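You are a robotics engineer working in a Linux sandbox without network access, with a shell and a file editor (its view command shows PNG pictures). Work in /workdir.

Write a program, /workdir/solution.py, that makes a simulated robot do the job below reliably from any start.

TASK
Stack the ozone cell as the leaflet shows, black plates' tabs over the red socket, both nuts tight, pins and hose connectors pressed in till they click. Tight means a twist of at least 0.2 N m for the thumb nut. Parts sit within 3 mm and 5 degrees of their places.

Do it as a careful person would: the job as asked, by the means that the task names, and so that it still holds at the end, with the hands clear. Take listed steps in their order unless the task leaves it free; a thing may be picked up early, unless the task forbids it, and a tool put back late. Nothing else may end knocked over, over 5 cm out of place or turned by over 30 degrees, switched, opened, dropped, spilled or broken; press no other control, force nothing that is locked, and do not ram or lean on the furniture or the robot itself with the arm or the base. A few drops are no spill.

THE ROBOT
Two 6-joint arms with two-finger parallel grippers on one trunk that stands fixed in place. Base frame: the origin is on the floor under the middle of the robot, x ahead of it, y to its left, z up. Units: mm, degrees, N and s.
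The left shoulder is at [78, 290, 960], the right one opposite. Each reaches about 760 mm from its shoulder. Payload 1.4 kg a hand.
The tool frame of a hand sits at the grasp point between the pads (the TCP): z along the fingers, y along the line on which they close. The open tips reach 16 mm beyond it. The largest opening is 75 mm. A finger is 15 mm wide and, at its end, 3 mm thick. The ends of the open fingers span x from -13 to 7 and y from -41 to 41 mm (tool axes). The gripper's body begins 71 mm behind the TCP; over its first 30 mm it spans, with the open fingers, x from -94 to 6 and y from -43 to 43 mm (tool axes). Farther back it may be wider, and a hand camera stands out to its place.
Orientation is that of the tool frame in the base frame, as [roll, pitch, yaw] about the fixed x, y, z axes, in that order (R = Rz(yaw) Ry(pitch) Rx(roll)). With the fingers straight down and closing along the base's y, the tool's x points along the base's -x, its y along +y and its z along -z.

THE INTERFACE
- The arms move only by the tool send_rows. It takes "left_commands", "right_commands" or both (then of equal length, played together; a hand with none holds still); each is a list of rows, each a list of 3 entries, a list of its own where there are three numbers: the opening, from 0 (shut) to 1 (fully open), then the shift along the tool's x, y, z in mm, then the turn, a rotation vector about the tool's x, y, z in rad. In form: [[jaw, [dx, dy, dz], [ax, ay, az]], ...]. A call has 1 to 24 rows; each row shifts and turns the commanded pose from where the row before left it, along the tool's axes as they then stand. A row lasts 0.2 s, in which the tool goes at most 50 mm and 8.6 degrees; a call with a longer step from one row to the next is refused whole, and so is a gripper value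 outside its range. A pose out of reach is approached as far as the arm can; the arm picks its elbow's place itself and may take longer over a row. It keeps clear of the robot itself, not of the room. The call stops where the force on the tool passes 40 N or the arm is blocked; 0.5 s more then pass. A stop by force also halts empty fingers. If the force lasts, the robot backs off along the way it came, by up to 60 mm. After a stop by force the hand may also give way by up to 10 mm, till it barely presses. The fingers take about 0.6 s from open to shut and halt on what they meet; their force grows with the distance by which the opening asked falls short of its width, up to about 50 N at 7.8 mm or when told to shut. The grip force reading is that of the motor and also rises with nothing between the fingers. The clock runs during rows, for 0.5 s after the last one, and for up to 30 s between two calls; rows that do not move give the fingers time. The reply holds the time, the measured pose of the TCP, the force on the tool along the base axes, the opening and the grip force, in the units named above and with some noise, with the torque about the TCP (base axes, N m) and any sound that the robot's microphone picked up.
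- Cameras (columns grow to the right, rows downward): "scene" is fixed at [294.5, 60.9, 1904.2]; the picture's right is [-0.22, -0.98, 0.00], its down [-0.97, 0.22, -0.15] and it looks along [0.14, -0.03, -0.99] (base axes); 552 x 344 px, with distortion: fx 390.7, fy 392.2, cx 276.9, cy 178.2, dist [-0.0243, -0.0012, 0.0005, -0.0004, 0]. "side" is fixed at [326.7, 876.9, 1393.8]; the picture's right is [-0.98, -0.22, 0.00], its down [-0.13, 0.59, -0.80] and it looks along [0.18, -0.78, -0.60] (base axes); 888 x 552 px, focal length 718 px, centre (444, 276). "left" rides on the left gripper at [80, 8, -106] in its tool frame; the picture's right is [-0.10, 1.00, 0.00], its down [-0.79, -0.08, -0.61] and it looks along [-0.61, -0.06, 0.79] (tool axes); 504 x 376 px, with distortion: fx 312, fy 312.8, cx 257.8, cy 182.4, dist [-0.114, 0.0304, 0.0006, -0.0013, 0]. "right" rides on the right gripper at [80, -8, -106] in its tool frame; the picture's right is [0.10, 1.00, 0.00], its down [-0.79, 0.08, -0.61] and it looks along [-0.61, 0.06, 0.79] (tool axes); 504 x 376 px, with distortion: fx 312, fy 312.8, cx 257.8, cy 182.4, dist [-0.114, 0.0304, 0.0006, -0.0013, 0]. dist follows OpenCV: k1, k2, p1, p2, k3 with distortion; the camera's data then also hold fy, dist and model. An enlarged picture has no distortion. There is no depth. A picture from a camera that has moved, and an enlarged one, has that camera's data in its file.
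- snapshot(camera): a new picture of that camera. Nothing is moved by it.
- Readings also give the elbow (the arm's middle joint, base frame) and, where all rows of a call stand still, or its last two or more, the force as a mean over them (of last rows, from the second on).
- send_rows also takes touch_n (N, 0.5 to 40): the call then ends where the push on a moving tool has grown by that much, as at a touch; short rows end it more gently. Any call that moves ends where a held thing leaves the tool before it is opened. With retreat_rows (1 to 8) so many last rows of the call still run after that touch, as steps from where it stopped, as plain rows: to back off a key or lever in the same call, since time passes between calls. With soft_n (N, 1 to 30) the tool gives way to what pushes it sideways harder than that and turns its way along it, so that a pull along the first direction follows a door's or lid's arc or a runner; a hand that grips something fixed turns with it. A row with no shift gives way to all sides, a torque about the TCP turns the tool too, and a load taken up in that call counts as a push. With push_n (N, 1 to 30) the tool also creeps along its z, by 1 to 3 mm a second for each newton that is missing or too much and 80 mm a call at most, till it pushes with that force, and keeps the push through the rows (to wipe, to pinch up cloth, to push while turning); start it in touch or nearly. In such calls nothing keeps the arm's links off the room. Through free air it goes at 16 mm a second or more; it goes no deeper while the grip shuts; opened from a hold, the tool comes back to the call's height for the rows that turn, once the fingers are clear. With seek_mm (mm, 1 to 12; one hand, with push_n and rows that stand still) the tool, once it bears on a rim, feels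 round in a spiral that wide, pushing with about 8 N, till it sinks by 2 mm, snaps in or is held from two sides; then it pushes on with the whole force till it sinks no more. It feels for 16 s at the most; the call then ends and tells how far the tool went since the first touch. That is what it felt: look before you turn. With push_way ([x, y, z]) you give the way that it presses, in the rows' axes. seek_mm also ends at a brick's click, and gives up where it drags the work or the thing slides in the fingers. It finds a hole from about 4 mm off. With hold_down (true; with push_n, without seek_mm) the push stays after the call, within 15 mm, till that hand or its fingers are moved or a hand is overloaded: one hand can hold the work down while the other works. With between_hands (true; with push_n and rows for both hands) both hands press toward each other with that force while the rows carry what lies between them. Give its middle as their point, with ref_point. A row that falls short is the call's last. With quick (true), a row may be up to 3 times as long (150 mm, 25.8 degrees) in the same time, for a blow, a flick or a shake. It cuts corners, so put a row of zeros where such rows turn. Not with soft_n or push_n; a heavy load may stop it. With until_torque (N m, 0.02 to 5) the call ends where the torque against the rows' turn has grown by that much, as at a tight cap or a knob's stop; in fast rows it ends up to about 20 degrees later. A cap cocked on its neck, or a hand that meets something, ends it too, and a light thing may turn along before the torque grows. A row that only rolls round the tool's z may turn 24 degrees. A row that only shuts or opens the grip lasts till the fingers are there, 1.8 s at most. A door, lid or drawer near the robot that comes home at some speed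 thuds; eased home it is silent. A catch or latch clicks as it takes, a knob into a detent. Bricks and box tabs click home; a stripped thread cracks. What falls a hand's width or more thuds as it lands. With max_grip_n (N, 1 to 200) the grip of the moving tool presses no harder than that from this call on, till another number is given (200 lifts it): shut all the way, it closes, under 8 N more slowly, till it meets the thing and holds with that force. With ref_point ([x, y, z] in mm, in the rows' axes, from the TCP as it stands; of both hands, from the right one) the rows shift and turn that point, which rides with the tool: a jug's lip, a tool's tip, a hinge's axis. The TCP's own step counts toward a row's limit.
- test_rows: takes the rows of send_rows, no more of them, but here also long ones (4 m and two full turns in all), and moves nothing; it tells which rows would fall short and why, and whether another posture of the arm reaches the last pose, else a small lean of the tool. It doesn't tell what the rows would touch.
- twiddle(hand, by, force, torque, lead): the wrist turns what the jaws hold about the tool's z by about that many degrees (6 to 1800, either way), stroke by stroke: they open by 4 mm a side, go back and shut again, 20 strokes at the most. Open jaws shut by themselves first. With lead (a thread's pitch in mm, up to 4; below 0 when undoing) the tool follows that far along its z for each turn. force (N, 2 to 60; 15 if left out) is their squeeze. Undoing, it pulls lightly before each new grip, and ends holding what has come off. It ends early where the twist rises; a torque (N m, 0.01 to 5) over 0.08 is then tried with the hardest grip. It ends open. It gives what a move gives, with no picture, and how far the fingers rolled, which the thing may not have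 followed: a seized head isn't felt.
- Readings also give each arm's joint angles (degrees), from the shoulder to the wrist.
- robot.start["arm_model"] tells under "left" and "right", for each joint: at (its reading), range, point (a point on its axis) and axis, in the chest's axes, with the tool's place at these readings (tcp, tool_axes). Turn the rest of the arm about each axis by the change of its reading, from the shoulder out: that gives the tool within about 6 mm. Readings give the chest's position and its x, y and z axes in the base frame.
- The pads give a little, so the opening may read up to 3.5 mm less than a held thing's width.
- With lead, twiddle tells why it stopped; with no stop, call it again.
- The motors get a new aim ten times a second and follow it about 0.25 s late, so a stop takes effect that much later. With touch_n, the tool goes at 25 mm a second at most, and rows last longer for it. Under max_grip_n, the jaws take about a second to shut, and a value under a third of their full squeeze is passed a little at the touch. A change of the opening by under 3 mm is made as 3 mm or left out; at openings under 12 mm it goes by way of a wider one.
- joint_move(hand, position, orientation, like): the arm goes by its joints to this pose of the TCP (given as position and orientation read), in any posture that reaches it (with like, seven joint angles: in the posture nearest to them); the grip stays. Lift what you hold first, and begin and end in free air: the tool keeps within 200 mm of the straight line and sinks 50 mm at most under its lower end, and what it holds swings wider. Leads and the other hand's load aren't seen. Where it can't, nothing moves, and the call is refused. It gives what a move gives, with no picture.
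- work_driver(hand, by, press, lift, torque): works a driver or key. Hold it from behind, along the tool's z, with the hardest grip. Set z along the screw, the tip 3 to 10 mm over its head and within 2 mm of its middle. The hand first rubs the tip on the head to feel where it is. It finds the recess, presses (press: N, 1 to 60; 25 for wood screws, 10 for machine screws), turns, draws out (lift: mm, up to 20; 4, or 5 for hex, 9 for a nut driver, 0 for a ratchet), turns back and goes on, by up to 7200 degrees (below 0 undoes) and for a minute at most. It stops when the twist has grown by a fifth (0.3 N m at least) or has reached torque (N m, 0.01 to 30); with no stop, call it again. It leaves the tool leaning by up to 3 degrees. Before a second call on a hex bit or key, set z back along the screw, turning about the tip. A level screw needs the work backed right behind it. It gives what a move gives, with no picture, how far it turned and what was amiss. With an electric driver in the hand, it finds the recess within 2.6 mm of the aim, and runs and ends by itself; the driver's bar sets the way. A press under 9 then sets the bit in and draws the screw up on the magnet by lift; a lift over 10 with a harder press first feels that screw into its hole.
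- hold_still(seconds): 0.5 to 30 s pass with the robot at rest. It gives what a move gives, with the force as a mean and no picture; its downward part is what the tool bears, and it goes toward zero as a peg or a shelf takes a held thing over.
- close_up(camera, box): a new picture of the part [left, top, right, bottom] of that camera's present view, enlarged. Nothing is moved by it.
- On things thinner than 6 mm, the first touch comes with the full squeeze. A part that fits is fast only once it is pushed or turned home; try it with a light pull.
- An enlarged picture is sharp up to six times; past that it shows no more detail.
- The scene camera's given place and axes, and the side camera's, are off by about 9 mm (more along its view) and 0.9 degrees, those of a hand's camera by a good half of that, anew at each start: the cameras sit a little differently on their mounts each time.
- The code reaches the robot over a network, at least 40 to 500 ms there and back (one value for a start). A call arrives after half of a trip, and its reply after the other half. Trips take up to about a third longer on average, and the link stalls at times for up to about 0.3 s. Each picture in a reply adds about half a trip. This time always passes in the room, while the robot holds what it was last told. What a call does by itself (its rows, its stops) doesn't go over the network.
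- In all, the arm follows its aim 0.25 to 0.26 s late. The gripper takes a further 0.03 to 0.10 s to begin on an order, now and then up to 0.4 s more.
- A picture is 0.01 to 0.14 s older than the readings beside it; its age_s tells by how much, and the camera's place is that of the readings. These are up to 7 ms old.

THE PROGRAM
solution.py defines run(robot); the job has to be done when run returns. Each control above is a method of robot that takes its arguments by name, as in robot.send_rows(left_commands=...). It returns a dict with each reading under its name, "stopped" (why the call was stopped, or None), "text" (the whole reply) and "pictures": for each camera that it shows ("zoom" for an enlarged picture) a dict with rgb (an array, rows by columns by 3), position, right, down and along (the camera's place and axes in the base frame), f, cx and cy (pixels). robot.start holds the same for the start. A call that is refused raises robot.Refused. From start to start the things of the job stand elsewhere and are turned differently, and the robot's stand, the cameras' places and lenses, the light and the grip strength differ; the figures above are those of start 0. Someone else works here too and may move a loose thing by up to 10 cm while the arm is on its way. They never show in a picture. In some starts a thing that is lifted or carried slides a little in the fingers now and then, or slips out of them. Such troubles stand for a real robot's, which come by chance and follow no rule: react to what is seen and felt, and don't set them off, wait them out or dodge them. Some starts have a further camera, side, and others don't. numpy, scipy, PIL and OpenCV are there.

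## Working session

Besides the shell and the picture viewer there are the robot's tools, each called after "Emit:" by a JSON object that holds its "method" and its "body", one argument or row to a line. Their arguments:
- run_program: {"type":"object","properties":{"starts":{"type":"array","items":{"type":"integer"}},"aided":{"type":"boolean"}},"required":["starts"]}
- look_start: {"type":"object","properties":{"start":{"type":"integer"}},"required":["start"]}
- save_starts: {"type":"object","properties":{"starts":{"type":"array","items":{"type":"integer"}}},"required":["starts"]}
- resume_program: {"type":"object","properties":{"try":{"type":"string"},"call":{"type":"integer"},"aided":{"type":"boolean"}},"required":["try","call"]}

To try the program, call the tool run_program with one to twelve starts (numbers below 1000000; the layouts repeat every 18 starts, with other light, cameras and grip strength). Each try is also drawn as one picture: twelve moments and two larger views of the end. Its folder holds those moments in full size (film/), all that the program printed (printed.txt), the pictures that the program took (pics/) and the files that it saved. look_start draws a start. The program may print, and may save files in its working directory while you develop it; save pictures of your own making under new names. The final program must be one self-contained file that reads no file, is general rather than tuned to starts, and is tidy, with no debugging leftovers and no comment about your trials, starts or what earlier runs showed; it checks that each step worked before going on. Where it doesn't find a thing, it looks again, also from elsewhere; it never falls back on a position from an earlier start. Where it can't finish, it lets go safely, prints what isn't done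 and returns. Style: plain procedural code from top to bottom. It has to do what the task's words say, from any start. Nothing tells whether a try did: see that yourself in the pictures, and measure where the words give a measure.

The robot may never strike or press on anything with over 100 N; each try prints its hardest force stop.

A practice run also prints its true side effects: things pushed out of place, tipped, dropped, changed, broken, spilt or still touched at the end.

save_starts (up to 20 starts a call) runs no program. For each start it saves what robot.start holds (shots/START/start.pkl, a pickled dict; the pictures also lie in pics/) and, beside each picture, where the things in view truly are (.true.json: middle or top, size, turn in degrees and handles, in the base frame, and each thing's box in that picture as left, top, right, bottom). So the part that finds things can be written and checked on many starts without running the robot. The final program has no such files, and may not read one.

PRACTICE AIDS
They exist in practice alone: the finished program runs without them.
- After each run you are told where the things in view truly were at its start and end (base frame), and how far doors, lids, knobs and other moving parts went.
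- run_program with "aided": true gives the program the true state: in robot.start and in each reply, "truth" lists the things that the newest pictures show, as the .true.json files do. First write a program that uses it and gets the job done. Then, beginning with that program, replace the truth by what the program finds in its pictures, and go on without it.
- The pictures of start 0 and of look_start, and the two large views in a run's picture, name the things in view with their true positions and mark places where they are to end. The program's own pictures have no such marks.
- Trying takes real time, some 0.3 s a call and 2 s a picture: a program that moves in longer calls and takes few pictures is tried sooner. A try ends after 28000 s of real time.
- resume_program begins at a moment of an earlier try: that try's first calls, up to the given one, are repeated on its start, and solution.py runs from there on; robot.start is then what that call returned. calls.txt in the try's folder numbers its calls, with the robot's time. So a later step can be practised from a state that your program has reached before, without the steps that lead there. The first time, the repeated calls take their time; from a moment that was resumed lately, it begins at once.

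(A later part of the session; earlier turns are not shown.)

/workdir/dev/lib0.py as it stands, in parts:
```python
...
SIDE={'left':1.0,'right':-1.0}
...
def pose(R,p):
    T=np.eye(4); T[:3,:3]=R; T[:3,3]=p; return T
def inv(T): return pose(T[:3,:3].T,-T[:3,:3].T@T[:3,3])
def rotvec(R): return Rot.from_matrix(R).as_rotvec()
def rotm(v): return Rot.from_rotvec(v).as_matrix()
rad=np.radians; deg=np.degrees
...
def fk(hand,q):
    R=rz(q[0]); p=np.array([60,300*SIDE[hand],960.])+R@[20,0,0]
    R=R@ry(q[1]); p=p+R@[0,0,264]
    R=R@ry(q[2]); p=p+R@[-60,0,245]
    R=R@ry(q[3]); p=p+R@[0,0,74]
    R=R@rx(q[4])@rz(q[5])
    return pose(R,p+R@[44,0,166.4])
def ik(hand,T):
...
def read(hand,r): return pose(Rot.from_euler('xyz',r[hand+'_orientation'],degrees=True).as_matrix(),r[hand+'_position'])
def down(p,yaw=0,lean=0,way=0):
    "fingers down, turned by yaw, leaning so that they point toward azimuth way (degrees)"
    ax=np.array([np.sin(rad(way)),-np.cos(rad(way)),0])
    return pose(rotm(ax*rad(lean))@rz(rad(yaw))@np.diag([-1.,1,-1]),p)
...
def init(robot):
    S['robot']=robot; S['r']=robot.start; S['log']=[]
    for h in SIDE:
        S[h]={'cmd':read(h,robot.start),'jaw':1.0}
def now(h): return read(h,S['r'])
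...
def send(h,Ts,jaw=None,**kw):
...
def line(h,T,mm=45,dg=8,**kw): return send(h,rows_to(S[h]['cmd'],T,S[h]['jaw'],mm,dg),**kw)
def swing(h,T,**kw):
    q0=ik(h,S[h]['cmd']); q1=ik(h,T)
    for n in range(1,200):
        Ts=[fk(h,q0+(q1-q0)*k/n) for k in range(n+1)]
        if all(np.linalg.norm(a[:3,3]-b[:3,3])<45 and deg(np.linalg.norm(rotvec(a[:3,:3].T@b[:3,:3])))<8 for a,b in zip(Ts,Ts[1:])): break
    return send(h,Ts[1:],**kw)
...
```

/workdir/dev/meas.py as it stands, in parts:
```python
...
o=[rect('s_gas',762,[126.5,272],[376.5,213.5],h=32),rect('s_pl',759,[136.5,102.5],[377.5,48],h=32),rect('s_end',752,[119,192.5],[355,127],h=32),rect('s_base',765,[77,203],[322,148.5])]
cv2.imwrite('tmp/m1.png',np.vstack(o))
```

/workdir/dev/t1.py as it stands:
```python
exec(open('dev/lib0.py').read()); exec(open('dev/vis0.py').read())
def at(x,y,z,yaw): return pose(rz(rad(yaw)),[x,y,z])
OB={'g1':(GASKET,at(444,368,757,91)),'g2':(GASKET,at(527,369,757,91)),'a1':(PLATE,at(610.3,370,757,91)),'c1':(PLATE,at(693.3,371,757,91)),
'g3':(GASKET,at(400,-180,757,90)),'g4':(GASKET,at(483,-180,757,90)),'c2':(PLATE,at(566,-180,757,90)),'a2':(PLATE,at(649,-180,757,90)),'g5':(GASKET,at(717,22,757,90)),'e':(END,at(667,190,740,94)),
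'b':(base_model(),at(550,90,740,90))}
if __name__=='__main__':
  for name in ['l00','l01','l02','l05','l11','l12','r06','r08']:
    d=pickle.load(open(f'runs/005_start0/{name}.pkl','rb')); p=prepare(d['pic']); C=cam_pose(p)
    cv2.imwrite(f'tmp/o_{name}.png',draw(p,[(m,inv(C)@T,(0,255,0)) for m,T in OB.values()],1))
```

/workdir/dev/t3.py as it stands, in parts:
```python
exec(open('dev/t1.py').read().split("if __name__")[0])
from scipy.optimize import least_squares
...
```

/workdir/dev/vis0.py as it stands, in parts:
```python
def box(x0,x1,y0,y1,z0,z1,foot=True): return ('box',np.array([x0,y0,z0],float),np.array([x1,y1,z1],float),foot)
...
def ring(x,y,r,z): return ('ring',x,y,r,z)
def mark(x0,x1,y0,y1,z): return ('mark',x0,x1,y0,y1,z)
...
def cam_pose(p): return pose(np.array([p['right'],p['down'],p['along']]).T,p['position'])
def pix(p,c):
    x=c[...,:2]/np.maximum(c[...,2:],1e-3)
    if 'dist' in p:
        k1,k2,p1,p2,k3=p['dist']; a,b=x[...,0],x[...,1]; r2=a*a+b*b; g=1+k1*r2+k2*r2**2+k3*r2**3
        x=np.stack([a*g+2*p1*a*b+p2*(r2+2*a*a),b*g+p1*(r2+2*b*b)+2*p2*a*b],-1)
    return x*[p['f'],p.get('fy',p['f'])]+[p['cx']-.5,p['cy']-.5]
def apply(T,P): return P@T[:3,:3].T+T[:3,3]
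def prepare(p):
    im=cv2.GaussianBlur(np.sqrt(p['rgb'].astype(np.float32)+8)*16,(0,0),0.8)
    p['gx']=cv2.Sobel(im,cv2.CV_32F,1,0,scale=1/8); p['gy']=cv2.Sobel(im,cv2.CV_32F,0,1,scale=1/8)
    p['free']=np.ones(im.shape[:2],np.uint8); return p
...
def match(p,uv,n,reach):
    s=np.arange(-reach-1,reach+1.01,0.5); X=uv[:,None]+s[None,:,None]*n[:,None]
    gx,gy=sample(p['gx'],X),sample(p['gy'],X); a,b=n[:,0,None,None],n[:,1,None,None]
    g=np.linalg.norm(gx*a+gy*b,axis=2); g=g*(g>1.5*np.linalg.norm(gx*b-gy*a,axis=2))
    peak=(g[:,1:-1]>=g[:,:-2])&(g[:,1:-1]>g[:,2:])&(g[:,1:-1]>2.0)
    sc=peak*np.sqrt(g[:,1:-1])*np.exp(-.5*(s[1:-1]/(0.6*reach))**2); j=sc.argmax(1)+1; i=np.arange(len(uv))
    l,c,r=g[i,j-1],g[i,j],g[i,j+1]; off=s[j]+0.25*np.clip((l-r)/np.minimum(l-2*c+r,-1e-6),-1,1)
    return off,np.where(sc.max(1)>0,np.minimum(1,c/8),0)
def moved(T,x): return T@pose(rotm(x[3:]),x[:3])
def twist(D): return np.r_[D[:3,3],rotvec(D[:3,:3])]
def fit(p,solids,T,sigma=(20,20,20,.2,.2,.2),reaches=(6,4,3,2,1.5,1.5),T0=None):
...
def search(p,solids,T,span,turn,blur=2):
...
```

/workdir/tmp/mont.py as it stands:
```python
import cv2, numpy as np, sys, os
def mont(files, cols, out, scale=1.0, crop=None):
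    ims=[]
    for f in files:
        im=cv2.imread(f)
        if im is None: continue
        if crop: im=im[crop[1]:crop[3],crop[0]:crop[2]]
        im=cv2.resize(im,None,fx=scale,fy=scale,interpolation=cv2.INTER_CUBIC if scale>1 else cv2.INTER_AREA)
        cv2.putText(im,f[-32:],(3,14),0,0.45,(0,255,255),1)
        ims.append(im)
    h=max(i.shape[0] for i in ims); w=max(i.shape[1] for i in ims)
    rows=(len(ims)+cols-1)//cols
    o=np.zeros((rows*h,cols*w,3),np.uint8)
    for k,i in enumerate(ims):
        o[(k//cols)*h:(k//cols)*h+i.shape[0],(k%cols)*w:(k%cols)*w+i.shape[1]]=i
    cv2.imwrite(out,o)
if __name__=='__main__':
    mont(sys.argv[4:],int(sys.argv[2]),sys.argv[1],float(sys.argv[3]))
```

Emit:
{"method": "run_program", "body": {
  "starts": [0]
}}

```text
start 0: the program ran to its end; ended at 484 s after 590 calls; force stops 0; side effects: none; picture: runs/006_start0/film.png
truly, at the start (base frame, mm): cell gasket middle [444.0, 368.0, 759.0], turned -89.0 degrees; anode plate middle [610.0, 387.0, 758.0], turned -89.0 degrees; cell gasket middle [527.0, 369.0, 759.0], turned -89.0 degrees; cathode plate middle [693.0, 388.0, 758.0], turned -89.0 degrees; cell gasket middle [400.0, -180.0, 759.0], turned -90.0 degrees; anode plate middle [649.0, -163.0, 758.0], turned -90.0 degrees; cell gasket middle [483.0, -180.0, 759.0], turned -90.0 degrees; cathode plate middle [566.0, -163.0, 758.0], turned -90.0 degrees; cell gasket middle [717.0, 22.0, 759.0], turned -90.0 degrees; end plate middle [667.0, 190.0, 749.0], turned 94.0 degrees; spacer bush middle [481.0, -63.0, 745.0], turned 43.0 degrees; spacer bush middle [380.0, 376.0, 745.0], turned -109.0 degrees; thumb nut middle [440.0, -18.0, 748.0], turned 90.0 degrees; hose connector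 middle [364.0, -434.0, 748.0], turned -147.0 degrees; red terminal pin middle [471.0, -353.0, 787.0], turned -158.0 degrees; thumb nut middle [413.0, 33.0, 748.0], turned 88.0 degrees
truly, at the end (base frame, mm): cell gasket middle [444.0, 368.0, 759.0], turned -89.0 degrees; anode plate middle [610.0, 387.0, 758.0], turned -89.0 degrees; cell gasket middle [527.0, 369.0, 759.0], turned -89.0 degrees; cathode plate middle [693.0, 388.0, 758.0], turned -89.0 degrees; cell gasket middle [400.0, -180.0, 759.0], turned -90.0 degrees; anode plate middle [649.0, -163.0, 758.0], turned -90.0 degrees; cell gasket middle [483.0, -180.0, 759.0], turned -90.0 degrees; cathode plate middle [566.0, -163.0, 758.0], turned -90.0 degrees; cell gasket middle [717.0, 22.0, 759.0], turned -90.0 degrees; end plate middle [667.0, 190.0, 749.0], turned 94.0 degrees; spacer bush middle [481.0, -63.0, 745.0], turned 43.0 degrees; spacer bush middle [380.0, 376.0, 745.0], turned -109.0 degrees; thumb nut middle [440.0, -18.0, 748.0], turned 90.0 degrees; hose connector middle [364.0, -434.0, 748.0], turned -147.0 degrees; red terminal pin middle [471.0, -353.0, 787.0], turned -158.0 degrees; thumb nut middle [413.0, 33.0, 748.0], turned 88.0 degrees
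b01 t 439.5 [480.0, 369.8, 839.9] [-180.0, 0.0, 100.2] F [1.6, 0.5, 0.3] w 75.0 0.1 dq [-0.02  0.04 -0.04  0.    0.   -0.22] 
b0-1 t 441.3 [480.8, 368.0, 839.9] [179.9, 0.0, 99.9] F [1.3, -0.8, 0.5] w 75.0 0.0 dq [-0.28  0.05 -0.06 -0.09 -0.01 -0.18] 
b11 t 443.1 [477.0, 369.2, 831.9] [-178.9, -0.1, 99.9] F [3.3, -0.3, 0.3] w 75.0 0.1 dq [-0.07  0.97  0.31 -0.18  0.02  0.02] 
b1-1 t 445.0 [480.7, 369.7, 843.8] [179.2, 0.1, 100.0] F [-3.3, -0.4, -0.5] w 75.0 0.1 dq [-0.04 -0.88  0.58 -0.5   0.01 -0.04] 
b21 t 446.8 [477.6, 370.5, 840.4] [-179.8, 0.0, 100.1] F [-2.6, -0.9, -0.7] w 75.0 0.0 dq [ 0.1  -0.35  0.5   0.05  0.02 -0.  ] 
b2-1 t 448.6 [480.3, 370.1, 842.1] [179.7, 0.0, 100.0] F [3.0, -1.2, 0.6] w 75.0 0.1 dq [-0.   -0.37  0.12 -0.05 -0.03 -0.  ] 
b31 t 450.4 [477.5, 369.3, 839.5] [-179.7, 0.0, 99.8] F [-2.3, 0.0, 0.3] w 75.0 0.0 dq [-0.06 -0.28  0.6  -0.02  0.03  0.14] 
b3-1 t 452.3 [479.1, 370.0, 840.0] [179.8, 0.1, 100.1] F [-2.1, 0.7, -0.7] w 75.0 0.1 dq [ 0.04 -0.38  0.63 -0.46  0.08 -0.06] 
b41 t 454.1 [478.8, 369.1, 840.9] [-179.9, 0.3, 100.0] F [-1.4, 0.1, -0.4] w 75.0 0.1 dq [ 0.01 -0.3   0.24  0.12  0.31  0.01] 
b4-1 t 455.9 [480.0, 370.8, 842.1] [179.8, -0.2, 100.0] F [1.6, 0.2, 0.0] w 75.0 0.1 dq [ 0.02 -0.3   0.04  0.08 -0.22  0.02] 
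b51 t 457.7 [480.1, 370.2, 841.7] [179.8, 0.0, 99.9] F [1.9, 0.6, 0.5] w 75.0 0.0 dq [ 0.02 -0.3   0.11 -0.01 -0.02  0.12] 
b5-1 t 459.5 [479.5, 370.2, 841.0] [179.8, 0.0, 100.3] F [1.0, 0.1, -0.9] w 75.0 0.1 dq [ 0.03 -0.32  0.3  -0.18 -0.02 -0.27] 
w t 466.9 [401.2, 561.8, 806.8] [179.8, 1.0, -150.2] F [0.3, -0.2, 1.4] w 75.0 0.1 dq [ 0.04 -1.17  0.4  -0.25 -0.08  0.24] 
w t 468.3 [400.9, 561.2, 805.4] [179.9, 0.8, -150.0] F [0.0, -0.3, 1.6] w 52.0 0.1 dq [ 0.05 -0.97  0.4  -0.23 -0.01  0.05] 
w t 469.7 [400.8, 561.3, 805.3] [179.9, 0.8, -150.0] F [0.2, -0.1, 0.4] w 26.0 0.2 dq [ 0.07 -0.97  0.42 -0.25 -0.    0.07] 
w t 471.1 [400.7, 561.3, 805.3] [179.9, 0.8, -150.0] F [-0.4, 0.2, 0.4] w 12.0 0.0 dq [ 0.07 -0.99  0.45 -0.27 -0.    0.07] 
w t 472.5 [400.8, 561.0, 805.1] [179.9, 0.7, -150.1] F [-0.7, -0.1, 0.2] w 0.0 39.3 dq [ 0.02 -0.89  0.33 -0.15 -0.02  0.12]
```

```bash
cd /workdir; d=$(ls -d runs/* | tail -1); python3 tmp/mont.py tmp/m2.png 4 1 $d/f[0-9z]*.png;  python3 tmp/mont.py tmp/m3.png 3 0.75 $d/side*.png; python3 -c "import matplotlib; print(matplotlib.__version__)"; cat > dev/t4.py <<'E'
exec(open('dev/t1.py').read().split("if __name__")[0])
import glob,sys
d=sorted(glob.glob('runs/*'))[-1]
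L=pickle.load(open(d+'/ramp.pkl','rb'))
im=np.full((640,1500,3),255,np.uint8)
for j in range(6):
    c=deg(np.array([l[1] for l in L if l[0]==j])); m=deg(np.array([ik('left',l[2]) for l in L if l[0]==j]))
    x0,y0=(j%3)*500+20,(j//3)*320+160; sc=120/np.abs(c[:,j]-c[0,j]).max()
    for k,col in [(None,(0,0,255))]+[(i,(0,0,0) if i==j else (200,200,200)) for i in range(6)]:
        y=c[:,j]-c[0,j] if k is None else m[:,k]-c[0,k]
        cv2.polylines(im,[np.c_[x0+5*np.arange(len(y)),y0-sc*y].astype(np.int32)],False,col,1,cv2.LINE_AA)
    cv2.putText(im,'j%d amp %.1f'%(j,120/sc),(x0,y0-140),0,.5,(0,0,0))
    print(j,np.diff(m[:,j]).round(2)[18:28],np.diff(m[:,j]).round(2)[58:72],'lag',(m-c)[[27,71],j].round(2))
cv2.imwrite('tmp/m1.png',im)
E
python3 dev/t4.py
```

```text
0 [ 0.    0.07  0.1   0.01  0.01  0.01  0.19  0.07  0.04 -0.03] [-0.09  0.    0.   -0.1  -0.08 -0.01 -0.12 -0.1  -0.   -0.1   0.    0.
 -0.16 -0.01] lag [-0.1  0.1]
1 [ 0.09  0.01  0.01  0.53  0.02 -0.07 -0.02  0.1  -0.07  0.07] [ 0.04 -0.    0.01  0.07 -0.24 -0.   -0.02  0.02 -0.16  0.   -0.14 -0.09
 -0.38 -0.1 ] lag [-0.92  0.86]
2 [ 0.01  0.48 -0.02  0.15 -0.   -0.03  0.12  0.01 -0.14  0.04] [ 0.   -0.13 -0.39  0.   -0.17  0.01 -0.19  0.04 -0.07  0.   -0.04 -0.31
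  0.01 -0.02] lag [-0.41  0.24]
3 [ 0.   -0.02  0.47  0.01  0.    0.    0.22  0.05  0.01  0.  ] [ 0.03 -0.85 -0.   -0.    0.02  0.   -0.28 -0.02  0.12 -0.12 -0.4   0.01
  0.   -0.  ] lag [-0.37  0.16]
4 [-0.   -0.01  0.37  0.2   0.    0.01  0.3  -0.    0.2  -0.1 ] [-0.    0.   -0.6  -0.01 -0.   -0.2  -0.    0.   -0.2   0.    0.   -0.2
  0.    0.  ] lag [-0.21  0.6 ]
5 [ 0.3  -0.09  0.21  0.21  0.09  0.17  0.1   0.31  0.22 -0.01] [-0.28 -0.   -0.17 -0.29  0.   -0.2  -0.03 -0.31 -0.21  0.02 -0.2  -0.37
 -0.06  0.  ] lag [-0.24  0.23]Traceback (most recent call last):
  File "<string>", line 1, in <module>
    import matplotlib; print(matplotlib.__version__)
    ^^^^^^^^^^^^^^^^^
ModuleNotFoundError: No module named 'matplotlib'
```

View /workdir/tmp/m1.png

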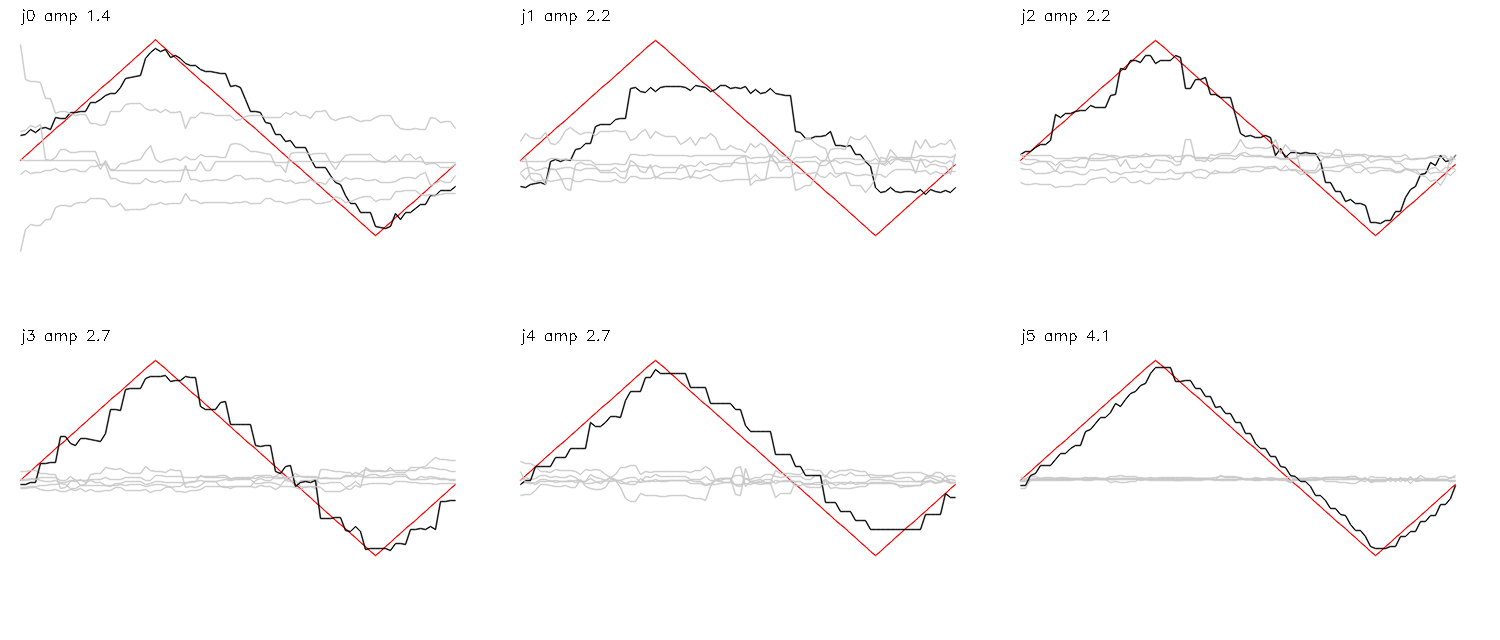

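View /workdir/tmp/m2.png

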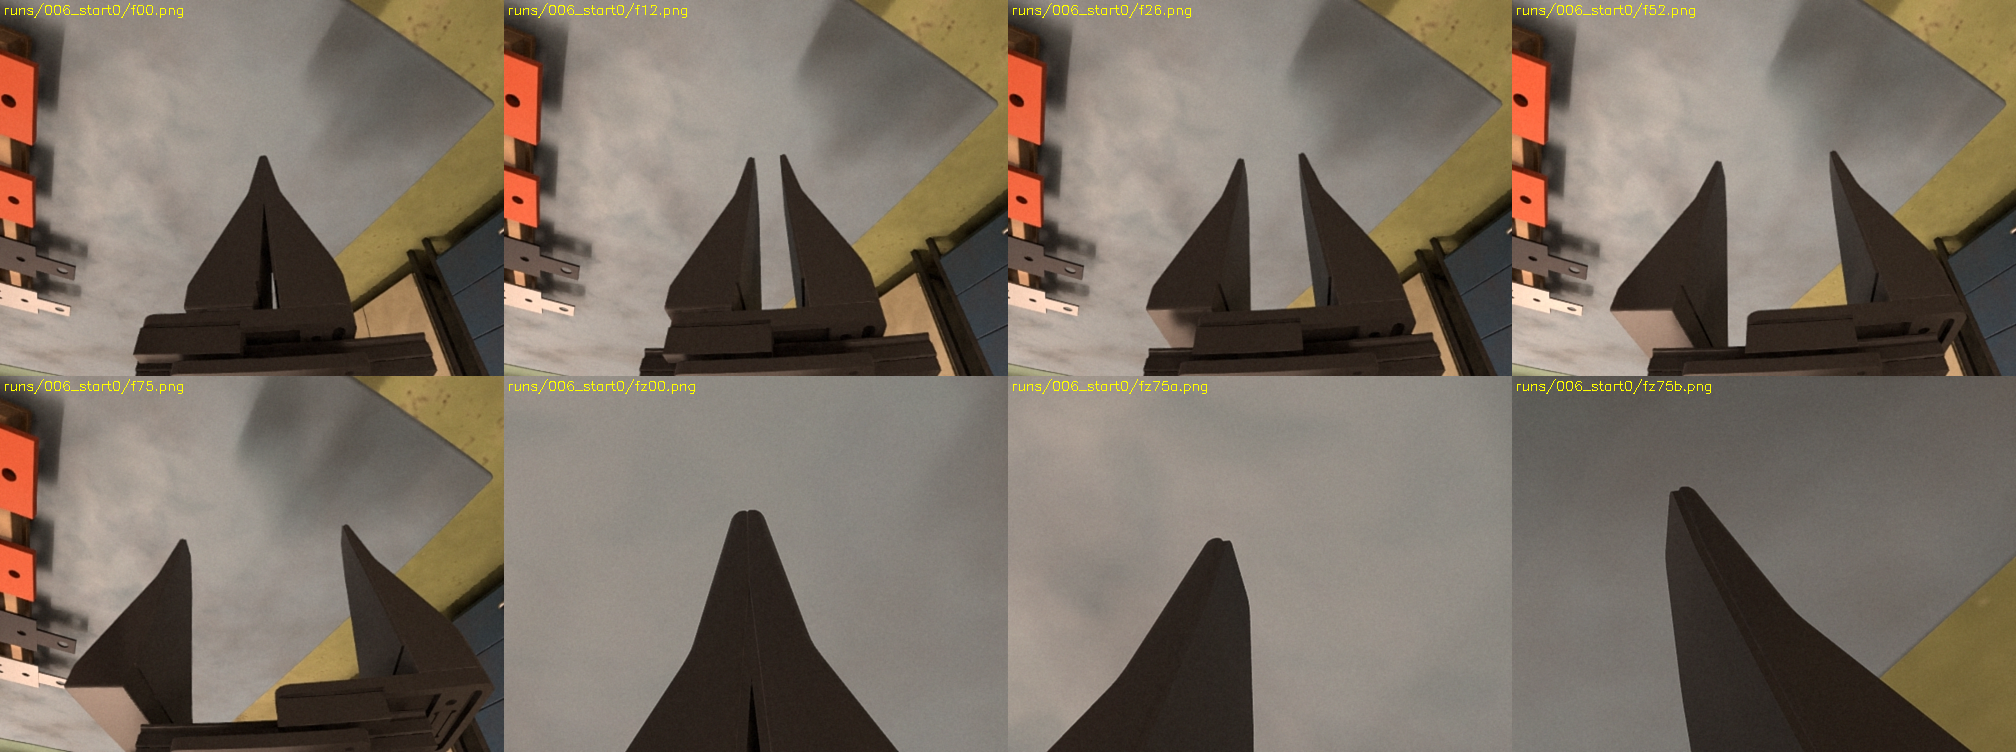

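View /workdir/tmp/m3.png

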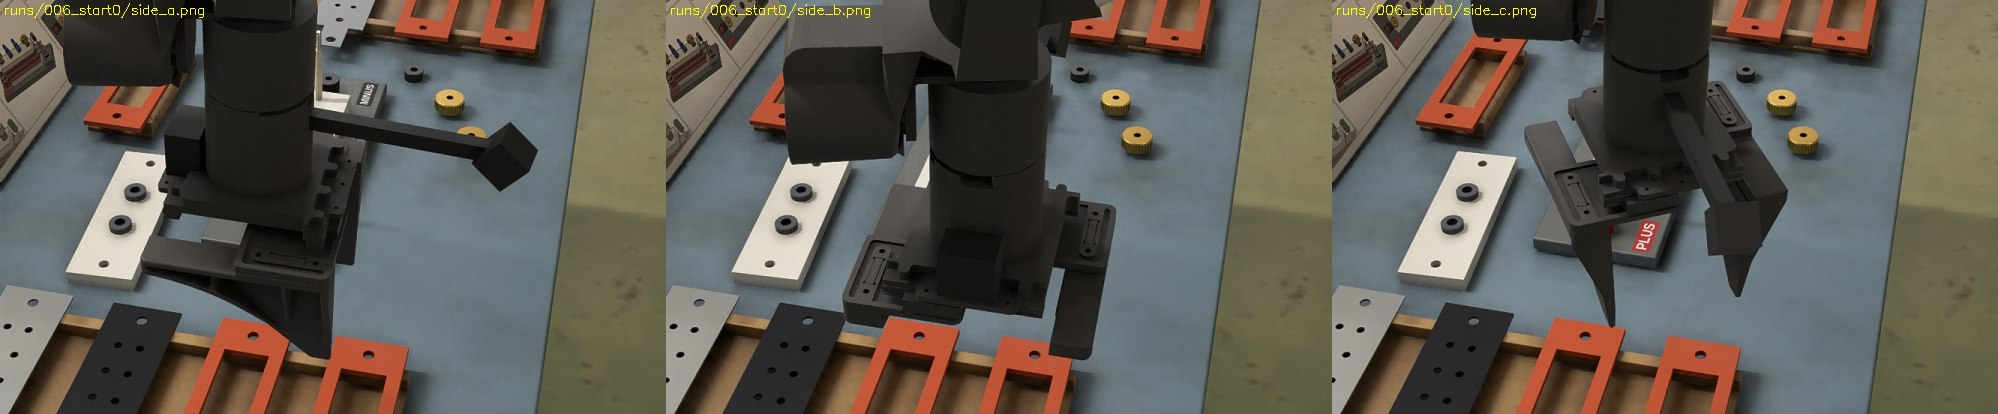

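```bash
cd /workdir
cat > dev/t5.py <<'E'
exec(open('dev/t1.py').read().split("if __name__")[0])
poly=[(186,155),(197,160),(197,345),(270,340),(270,305),(348,305),(335,145),(352,143),(450,250),(500,305),(500,376),(100,376),(58,312),(100,250)]
E0=None
for n in ['b%d_%d'%(j,s) for j in range(6) for s in (1,0)]+['bz']:
    d=pickle.load(open(f'runs/006_start0/{n}.pkl','rb')); p=prepare(d['pic']); C=cam_pose(p)
    if n!='bz': cv2.fillPoly(p['free'],[np.array(poly)],0)
    m=[box(-75,75,-26,26,0,5),mark(-46,46,-16,16,5),ring(62,0,4,5),ring(-62,0,4,5)]; T=OB['g1'][1]
    if E0 is None: T1,s=search(p,m,inv(C)@T,20,6,3); T1,q,H=fit(p,m,T1,reaches=(8,6,6,4,3,2,1.5,1.5)); E0=C@T1
    T2,q,H=fit(p,m,inv(C)@E0); D=inv(E0)@C@T2
    print(n,round(q,2),twist(D)[:3].round(2),deg(twist(D)[3:]).round(2))
E
python3 dev/t5.py
cat > dev/e4.py <<'E'
def run(robot):
    init(robot); h='left'; rng=np.random.default_rng(0)
    T0=down([480,300,850],-80,0,0); swing(h,down([400,370,900],-80)); swing(h,T0)
    A=rad([.45,1.5,1.0,.9,.9,.6])
    def err(T): return (now(h)[:3,3]-T[:3,3])
    for name,scale,n,hold in [('still',0,12,1),('d1x12',1,12,1),('d1x23',1,23,1),('d2x23',2,23,1),('d3x23',3,23,1),('d1h2',1,11,2),('d1.5h2',1.5,11,2)]:
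        o=[]; oq=[]
        for k in range(8):
            T=T0.copy(); T[:3,3]+=rng.uniform(-12,12,3); line(h,T); e0=err(T); q=ik(h,T)
            Ts=[fk(h,q+A*scale*(1-i/n)*(-1)**i) for i in range(n) for _ in range(hold)]+[T]
            send(h,Ts); o.append(np.r_[e0,err(T)]); oq.append(deg(ik(h,now(h))-q))
        o=np.array(o); print(name,'before rms',np.sqrt((o[:,:3]**2).mean(0)).round(2),'after mean',o[:,3:].mean(0).round(2),'sd',o[:,3:].std(0).round(2),'q mean',np.mean(oq,0).round(2),'sd',np.std(oq,0).round(2))
E
cat dev/lib0.py dev/e4.py > solution.py
```

```text
b0_1 0.98 [-0.01  0.   -0.02] [0.05 0.01 0.  ]
b0_0 0.97 [ 1.81  0.17 -0.25] [ 0.11 -0.01  0.23]
b1_1 0.97 [ 1.79 -0.29 -0.17] [0.34 0.15 0.18]
b1_0 0.97 [ 1.95  0.27 -0.27] [-0.06 -0.11  0.22]
b2_1 0.95 [ 1.68  0.26 -0.1 ] [ 0.03 -0.05  0.18]
b2_0 0.97 [0.8  0.2  0.11] [ 0.12 -0.05  0.09]
b3_1 0.97 [ 0.65  0.18 -0.11] [0.2  0.03 0.07]
b3_0 0.97 [ 0.85  0.4  -0.27] [ 0.36 -0.04  0.08]
b4_1 0.95 [ 0.7   0.14 -0.07] [ 0.19 -0.09  0.05]
b4_0 0.97 [ 0.73  0.13 -0.18] [0.2  0.06 0.1 ]
b5_1 0.98 [ 0.34  0.14 -0.07] [ 0.06 -0.02 -0.  ]
b5_0 0.97 [ 0.73 -0.02 -0.  ] [0.27 0.03 0.06]
bz 0.93 [ 0.77  0.04 -0.12] [0.4  0.06 0.07]
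```

Emit:
{"method": "run_program", "body": {
  "starts": [0]
}}

```text
start 0: the program crashed; ended at 119 s after 52 calls; force stops 0; side effects: none; picture: runs/007_start0/film.png
truly, at the start (base frame, mm): cell gasket middle [444.0, 368.0, 759.0], turned -89.0 degrees; anode plate middle [610.0, 387.0, 758.0], turned -89.0 degrees; cell gasket middle [527.0, 369.0, 759.0], turned -89.0 degrees; cathode plate middle [693.0, 388.0, 758.0], turned -89.0 degrees; cell gasket middle [400.0, -180.0, 759.0], turned -90.0 degrees; anode plate middle [649.0, -163.0, 758.0], turned -90.0 degrees; cell gasket middle [483.0, -180.0, 759.0], turned -90.0 degrees; cathode plate middle [566.0, -163.0, 758.0], turned -90.0 degrees; cell gasket middle [717.0, 22.0, 759.0], turned -90.0 degrees; end plate middle [667.0, 190.0, 749.0], turned 94.0 degrees; spacer bush middle [481.0, -63.0, 745.0], turned 43.0 degrees; spacer bush middle [380.0, 376.0, 745.0], turned -109.0 degrees; thumb nut middle [440.0, -18.0, 748.0], turned 90.0 degrees; hose connector middle [364.0, -434.0, 748.0], turned -147.0 degrees; red terminal pin middle [471.0, -353.0, 787.0], turned -158.0 degrees; thumb nut middle [413.0, 33.0, 748.0], turned 88.0 degrees
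truly, at the end (base frame, mm): cell gasket middle [444.0, 368.0, 759.0], turned -89.0 degrees; anode plate middle [610.0, 387.0, 758.0], turned -89.0 degrees; cell gasket middle [527.0, 369.0, 759.0], turned -89.0 degrees; cathode plate middle [693.0, 388.0, 758.0], turned -89.0 degrees; cell gasket middle [400.0, -180.0, 759.0], turned -90.0 degrees; anode plate middle [649.0, -163.0, 758.0], turned -90.0 degrees; cell gasket middle [483.0, -180.0, 759.0], turned -90.0 degrees; cathode plate middle [566.0, -163.0, 758.0], turned -90.0 degrees; cell gasket middle [717.0, 22.0, 759.0], turned -90.0 degrees; end plate middle [667.0, 190.0, 749.0], turned 94.0 degrees; spacer bush middle [481.0, -63.0, 745.0], turned 43.0 degrees; spacer bush middle [380.0, 376.0, 745.0], turned -109.0 degrees; thumb nut middle [440.0, -18.0, 748.0], turned 90.0 degrees; hose connector middle [364.0, -434.0, 748.0], turned -147.0 degrees; red terminal pin middle [471.0, -353.0, 787.0], turned -158.0 degrees; thumb nut middle [413.0, 33.0, 748.0], turned 88.0 degrees
still before rms [2.43 1.14 5.32] after mean [-1.79 -0.18 -2.23] sd [1.34 1.02 4.67] q mean [ 0.05 -0.18  0.81 -0.53  0.26  0.11] sd [0.13 0.78 0.43 0.39 0.03 0.17]
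d1x12 before rms [2.02 1.79 4.52] after mean [-1.4   0.62 -0.82] sd [0.84 0.53 1.1 ] q mean [ 0.09 -0.03  0.25 -0.    0.05 -0.09] sd [0.05 0.15 0.26 0.14 0.09 0.1 ]
d1x23 before rms [2.55 1.03 4.82] after mean [-1.2   0.41 -0.17] sd [0.61 0.42 0.89] q mean [ 0.07 -0.06  0.14  0.09  0.05 -0.22] sd [0.06 0.1  0.1  0.1  0.04 0.13]
Traceback (most recent call last):
  File "solution.py", line 91, in run
    send(h,Ts); o.append(np.r_[e0,err(T)]); oq.append(deg(ik(h,now(h))-q))
    ~~~~^^^^^^
  File "solution.py", line 55, in send
    r=S['robot'].send_rows(**{h+'_commands':rows},**kw); S['r']=r
Refused: row 2 steps farther than a row can; nothing moved
```

```bash
cd /workdir
cat > dev/t6.py <<'E'
exec(open('dev/t1.py').read().split("if __name__")[0])
ims=[]
for s in range(18):
    st=pickle.load(open(f'shots/{s}/start.pkl','rb'))
    o=[]
    for h in SIDE:
        p=st['pictures'][h]; M=inv(read(h,st))@cam_pose(p)
        o.append(str(M[:3,3].round(1))+str(deg(rotvec(M[:3,:3])).round(1))+' f%.1f %.1f %.1f k%.3f'%(p['f'],p['cx'],p['cy'],p['dist'][0]))
    if s<8: print(s,*o)
    ims.append(cv2.cvtColor(st['pictures']['left']['rgb'],cv2.COLOR_RGB2GRAY))
cv2.imwrite('tmp/m1.png',np.hstack([np.clip(np.mean(ims,0)*1.8,0,255).astype(np.uint8),np.clip(np.max(ims,0)*1.0,0,255).astype(np.uint8)]))
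E
python3 dev/t6.py
```

```text
0 [  79.9    8.4 -107.2][-28.4 -31.4  91.7] f312.0 257.8 182.4 k-0.114 [  80.7   -8.2 -106. ][-30.5 -27.8  81. ] f312.0 257.8 182.4 k-0.114
1 [  79.3    7.5 -107.2][-28.4 -31.5  91.7] f312.0 257.8 182.4 k-0.114 [  78.5   -7.6 -106. ][-30.6 -27.8  81.1] f312.0 257.8 182.4 k-0.114
2 [  79.4    8.3 -107.3][-28.4 -31.5  91.7] f312.0 257.8 182.4 k-0.114 [  79.2   -6.3 -106.1][-30.6 -27.8  81. ] f312.0 257.8 182.4 k-0.114
3 [  79.5    8.1 -107. ][-28.5 -31.3  91.8] f312.0 257.8 182.4 k-0.114 [  80.7   -7.2 -106.1][-30.7 -27.7  81.2] f312.0 257.8 182.4 k-0.114
4 [  80.1    7.5 -107.1][-28.5 -31.4  91.8] f312.0 257.8 182.4 k-0.114 [  79.3   -8.8 -106.3][-30.5 -27.7  81.1] f312.0 257.8 182.4 k-0.114
5 [  79.2    7.6 -107.1][-28.4 -31.4  91.8] f312.0 257.8 182.4 k-0.114 [  78.3   -7.  -106.4][-30.5 -27.8  81.1] f312.0 257.8 182.4 k-0.114
6 [  79.     7.8 -106.6][-28.5 -31.4  91.8] f312.0 257.8 182.4 k-0.114 [  78.8   -6.9 -106.2][-30.6 -27.7  81.1] f312.0 257.8 182.4 k-0.114
7 [  79.3    8.1 -106.7][-28.4 -31.3  91.7] f312.0 257.8 182.4 k-0.114 [  79.9   -6.9 -106.1][-30.5 -27.7  81.1] f312.0 257.8 182.4 k-0.114
```

View /workdir/tmp/m1.png

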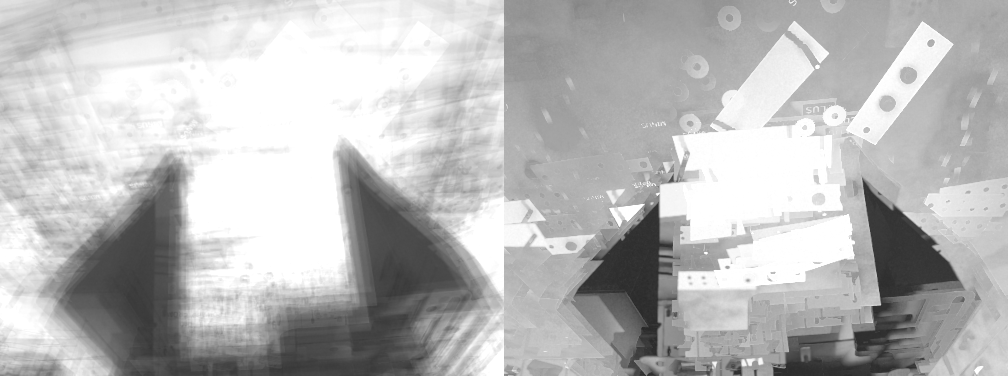

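```bash
cd /workdir; cat > dev/t7.py <<'E'
exec(open('dev/t1.py').read().split("if __name__")[0])
from scipy.optimize import least_squares
D={n:pickle.load(open(f'runs/006_start0/{n}.pkl','rb')) for n in 'f75 f52 f26 f12 f00 fz00 fz75a fz75b'.split()}
for d in D.values(): prepare(d['pic']); d['w']=d['r']['left_grip_width']
M0=pose(rotm(rad([-28.44,-31.39,91.75])),[79.5,7.9,-107])
# vertices: tipinner, tipouter, kink, outer, rear corner, rear far
V0=np.array([[7,0,16],[7,2,16],[7,6,-8],[7,28,-62],[-8,0,15],[-45,0,-40.]])
obs=[('f75',-1,0,(186.5,164)),('f75',-1,1,(180.5,164)),('f75',-1,2,(157,202)),('f75',-1,3,(70,292)),('f75',-1,4,(191,181)),
('f75',1,0,(342.5,149.5)),('f75',1,1,(348.5,149)),('f75',1,2,(373,182)),('f75',1,3,(468,265)),('f75',1,4,(341,166)),
('f00',-1,0,(263,155)),('f00',-1,1,(259.5,156)),('f00',1,1,(266.5,155.5)),('f00',-1,2,(248,194)),('f00',1,2,(281,193)),('f00',-1,3,(188,287)),('f00',1,3,(342,272))]
def un(x):
    V=V0+x[6:].reshape(-1,3); return moved(M0,np.r_[x[:3],rad(x[3:6])]),V
def P3(V,s,w): return np.c_[V[:,0],s*(V[:,1]+w/2),V[:,2]]
def prior(x):
    M,V=un(x); return np.r_[x[:3]/20,x[3:6]/.5,(V[0]-V0[0])*30,V[4:,1]*30,x[6:]/30,(V[1,0]-V[0,0])*3,(V[1,2]-V[0,2])*3,(V[5,2]+40)]
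def res(x):
    M,V=un(x); return np.r_[np.concatenate([pix(D[n]['pic'],apply(inv(M),P3(V,s,D[n]['w'])[i:i+1]))[0]-uv for n,s,i,uv in obs]),prior(x)]
x=least_squares(res,np.zeros(24)).x; M,V=un(x); print(x[:6].round(2),V.round(1))
x[21]=-20
EDG=[(0,1),(1,2),(2,3),(0,4),(4,5)]
for reach in (12,8,5,3,2,2):
    M,V=un(x); L=[]
    for n,d in D.items():
        p=d['pic']; z=p['f']/312
        for s in (-1,1):
            for a,b in EDG:
                if d['w']<20 and b>=4: continue
                t=np.linspace(.15,.85,3 if b==1 else 8 if (a,b)==(0,4) else 20)[:,None]; Q=P3(V,s,d['w']); uv=pix(p,apply(inv(M),Q[a]*(1-t)+Q[b]*t)); e=uv[-1]-uv[0]; nn=np.tile([e[1],-e[0]]/np.linalg.norm(e),(len(t),1))
                m=(uv>3).all(1)&(uv[:,0]<500)&(uv[:,1]<(372 if z>2 else 295))
                if m.sum()==0: continue
                off,w=match(p,uv[m],nn[m],int(reach*z**.5)); L.append((p,s,d['w'],a,b,t[m],nn[m],(uv[m]*nn[m]).sum(1)+off,w/z**.5))
    def res2(x):
        M,V=un(x); o=[prior(x)]
        for p,s,w,a,b,t,nn,goal,wt in L:
            Q=P3(V,s,w); o.append(((pix(p,apply(inv(M),Q[a]*(1-t)+Q[b]*t))*nn).sum(1)-goal)*wt)
        return np.concatenate(o)
    r=least_squares(res2,x,loss='soft_l1',f_scale=.5); x=r.x
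M,V=un(x); print(x[:6].round(2),r.cost,len(r.fun)); print(V.round(2).tolist())
o=[]
for n in ('f75','f26','fz75a','fz00'):
    d=D[n]; im=d['pic']['rgb'][:,:,::-1].copy()
    for s in (-1,1):
        Q=P3(V,s,d['w'])
        for a,b in EDG:
            t=np.linspace(0,1,12)[:,None]
            for u in pix(d['pic'],apply(inv(M),Q[a]*(1-t)+Q[b]*t)): cv2.circle(im,(int(u[0]*16),int(u[1]*16)),14,(0,255,0),-1,cv2.LINE_AA,4)
    o.append(im)
cv2.imwrite('tmp/m1.png',np.hstack(o))
E
python3 dev/t7.py
```

```text
[-2.02 -5.56 -5.01  0.   -0.5   0.52] [[  7.   -0.   16. ]
 [  7.1   2.1  15.9]
 [  7.1   6.7 -11.1]
 [ 11.   22.2 -55.2]
 [ -3.8   0.   16.9]
 [-45.    0.  -40. ]]
[-3.41 -5.3  -5.31  0.02  0.02  0.31] 108.33785851810988 694
[[7.0, -0.01, 16.0], [8.39, 1.87, 14.59], [9.34, 6.4, -13.52], [7.6, 50.79, -113.28], [-7.7, 0.02, 16.79], [-41.26, 0.03, -39.98]]
```

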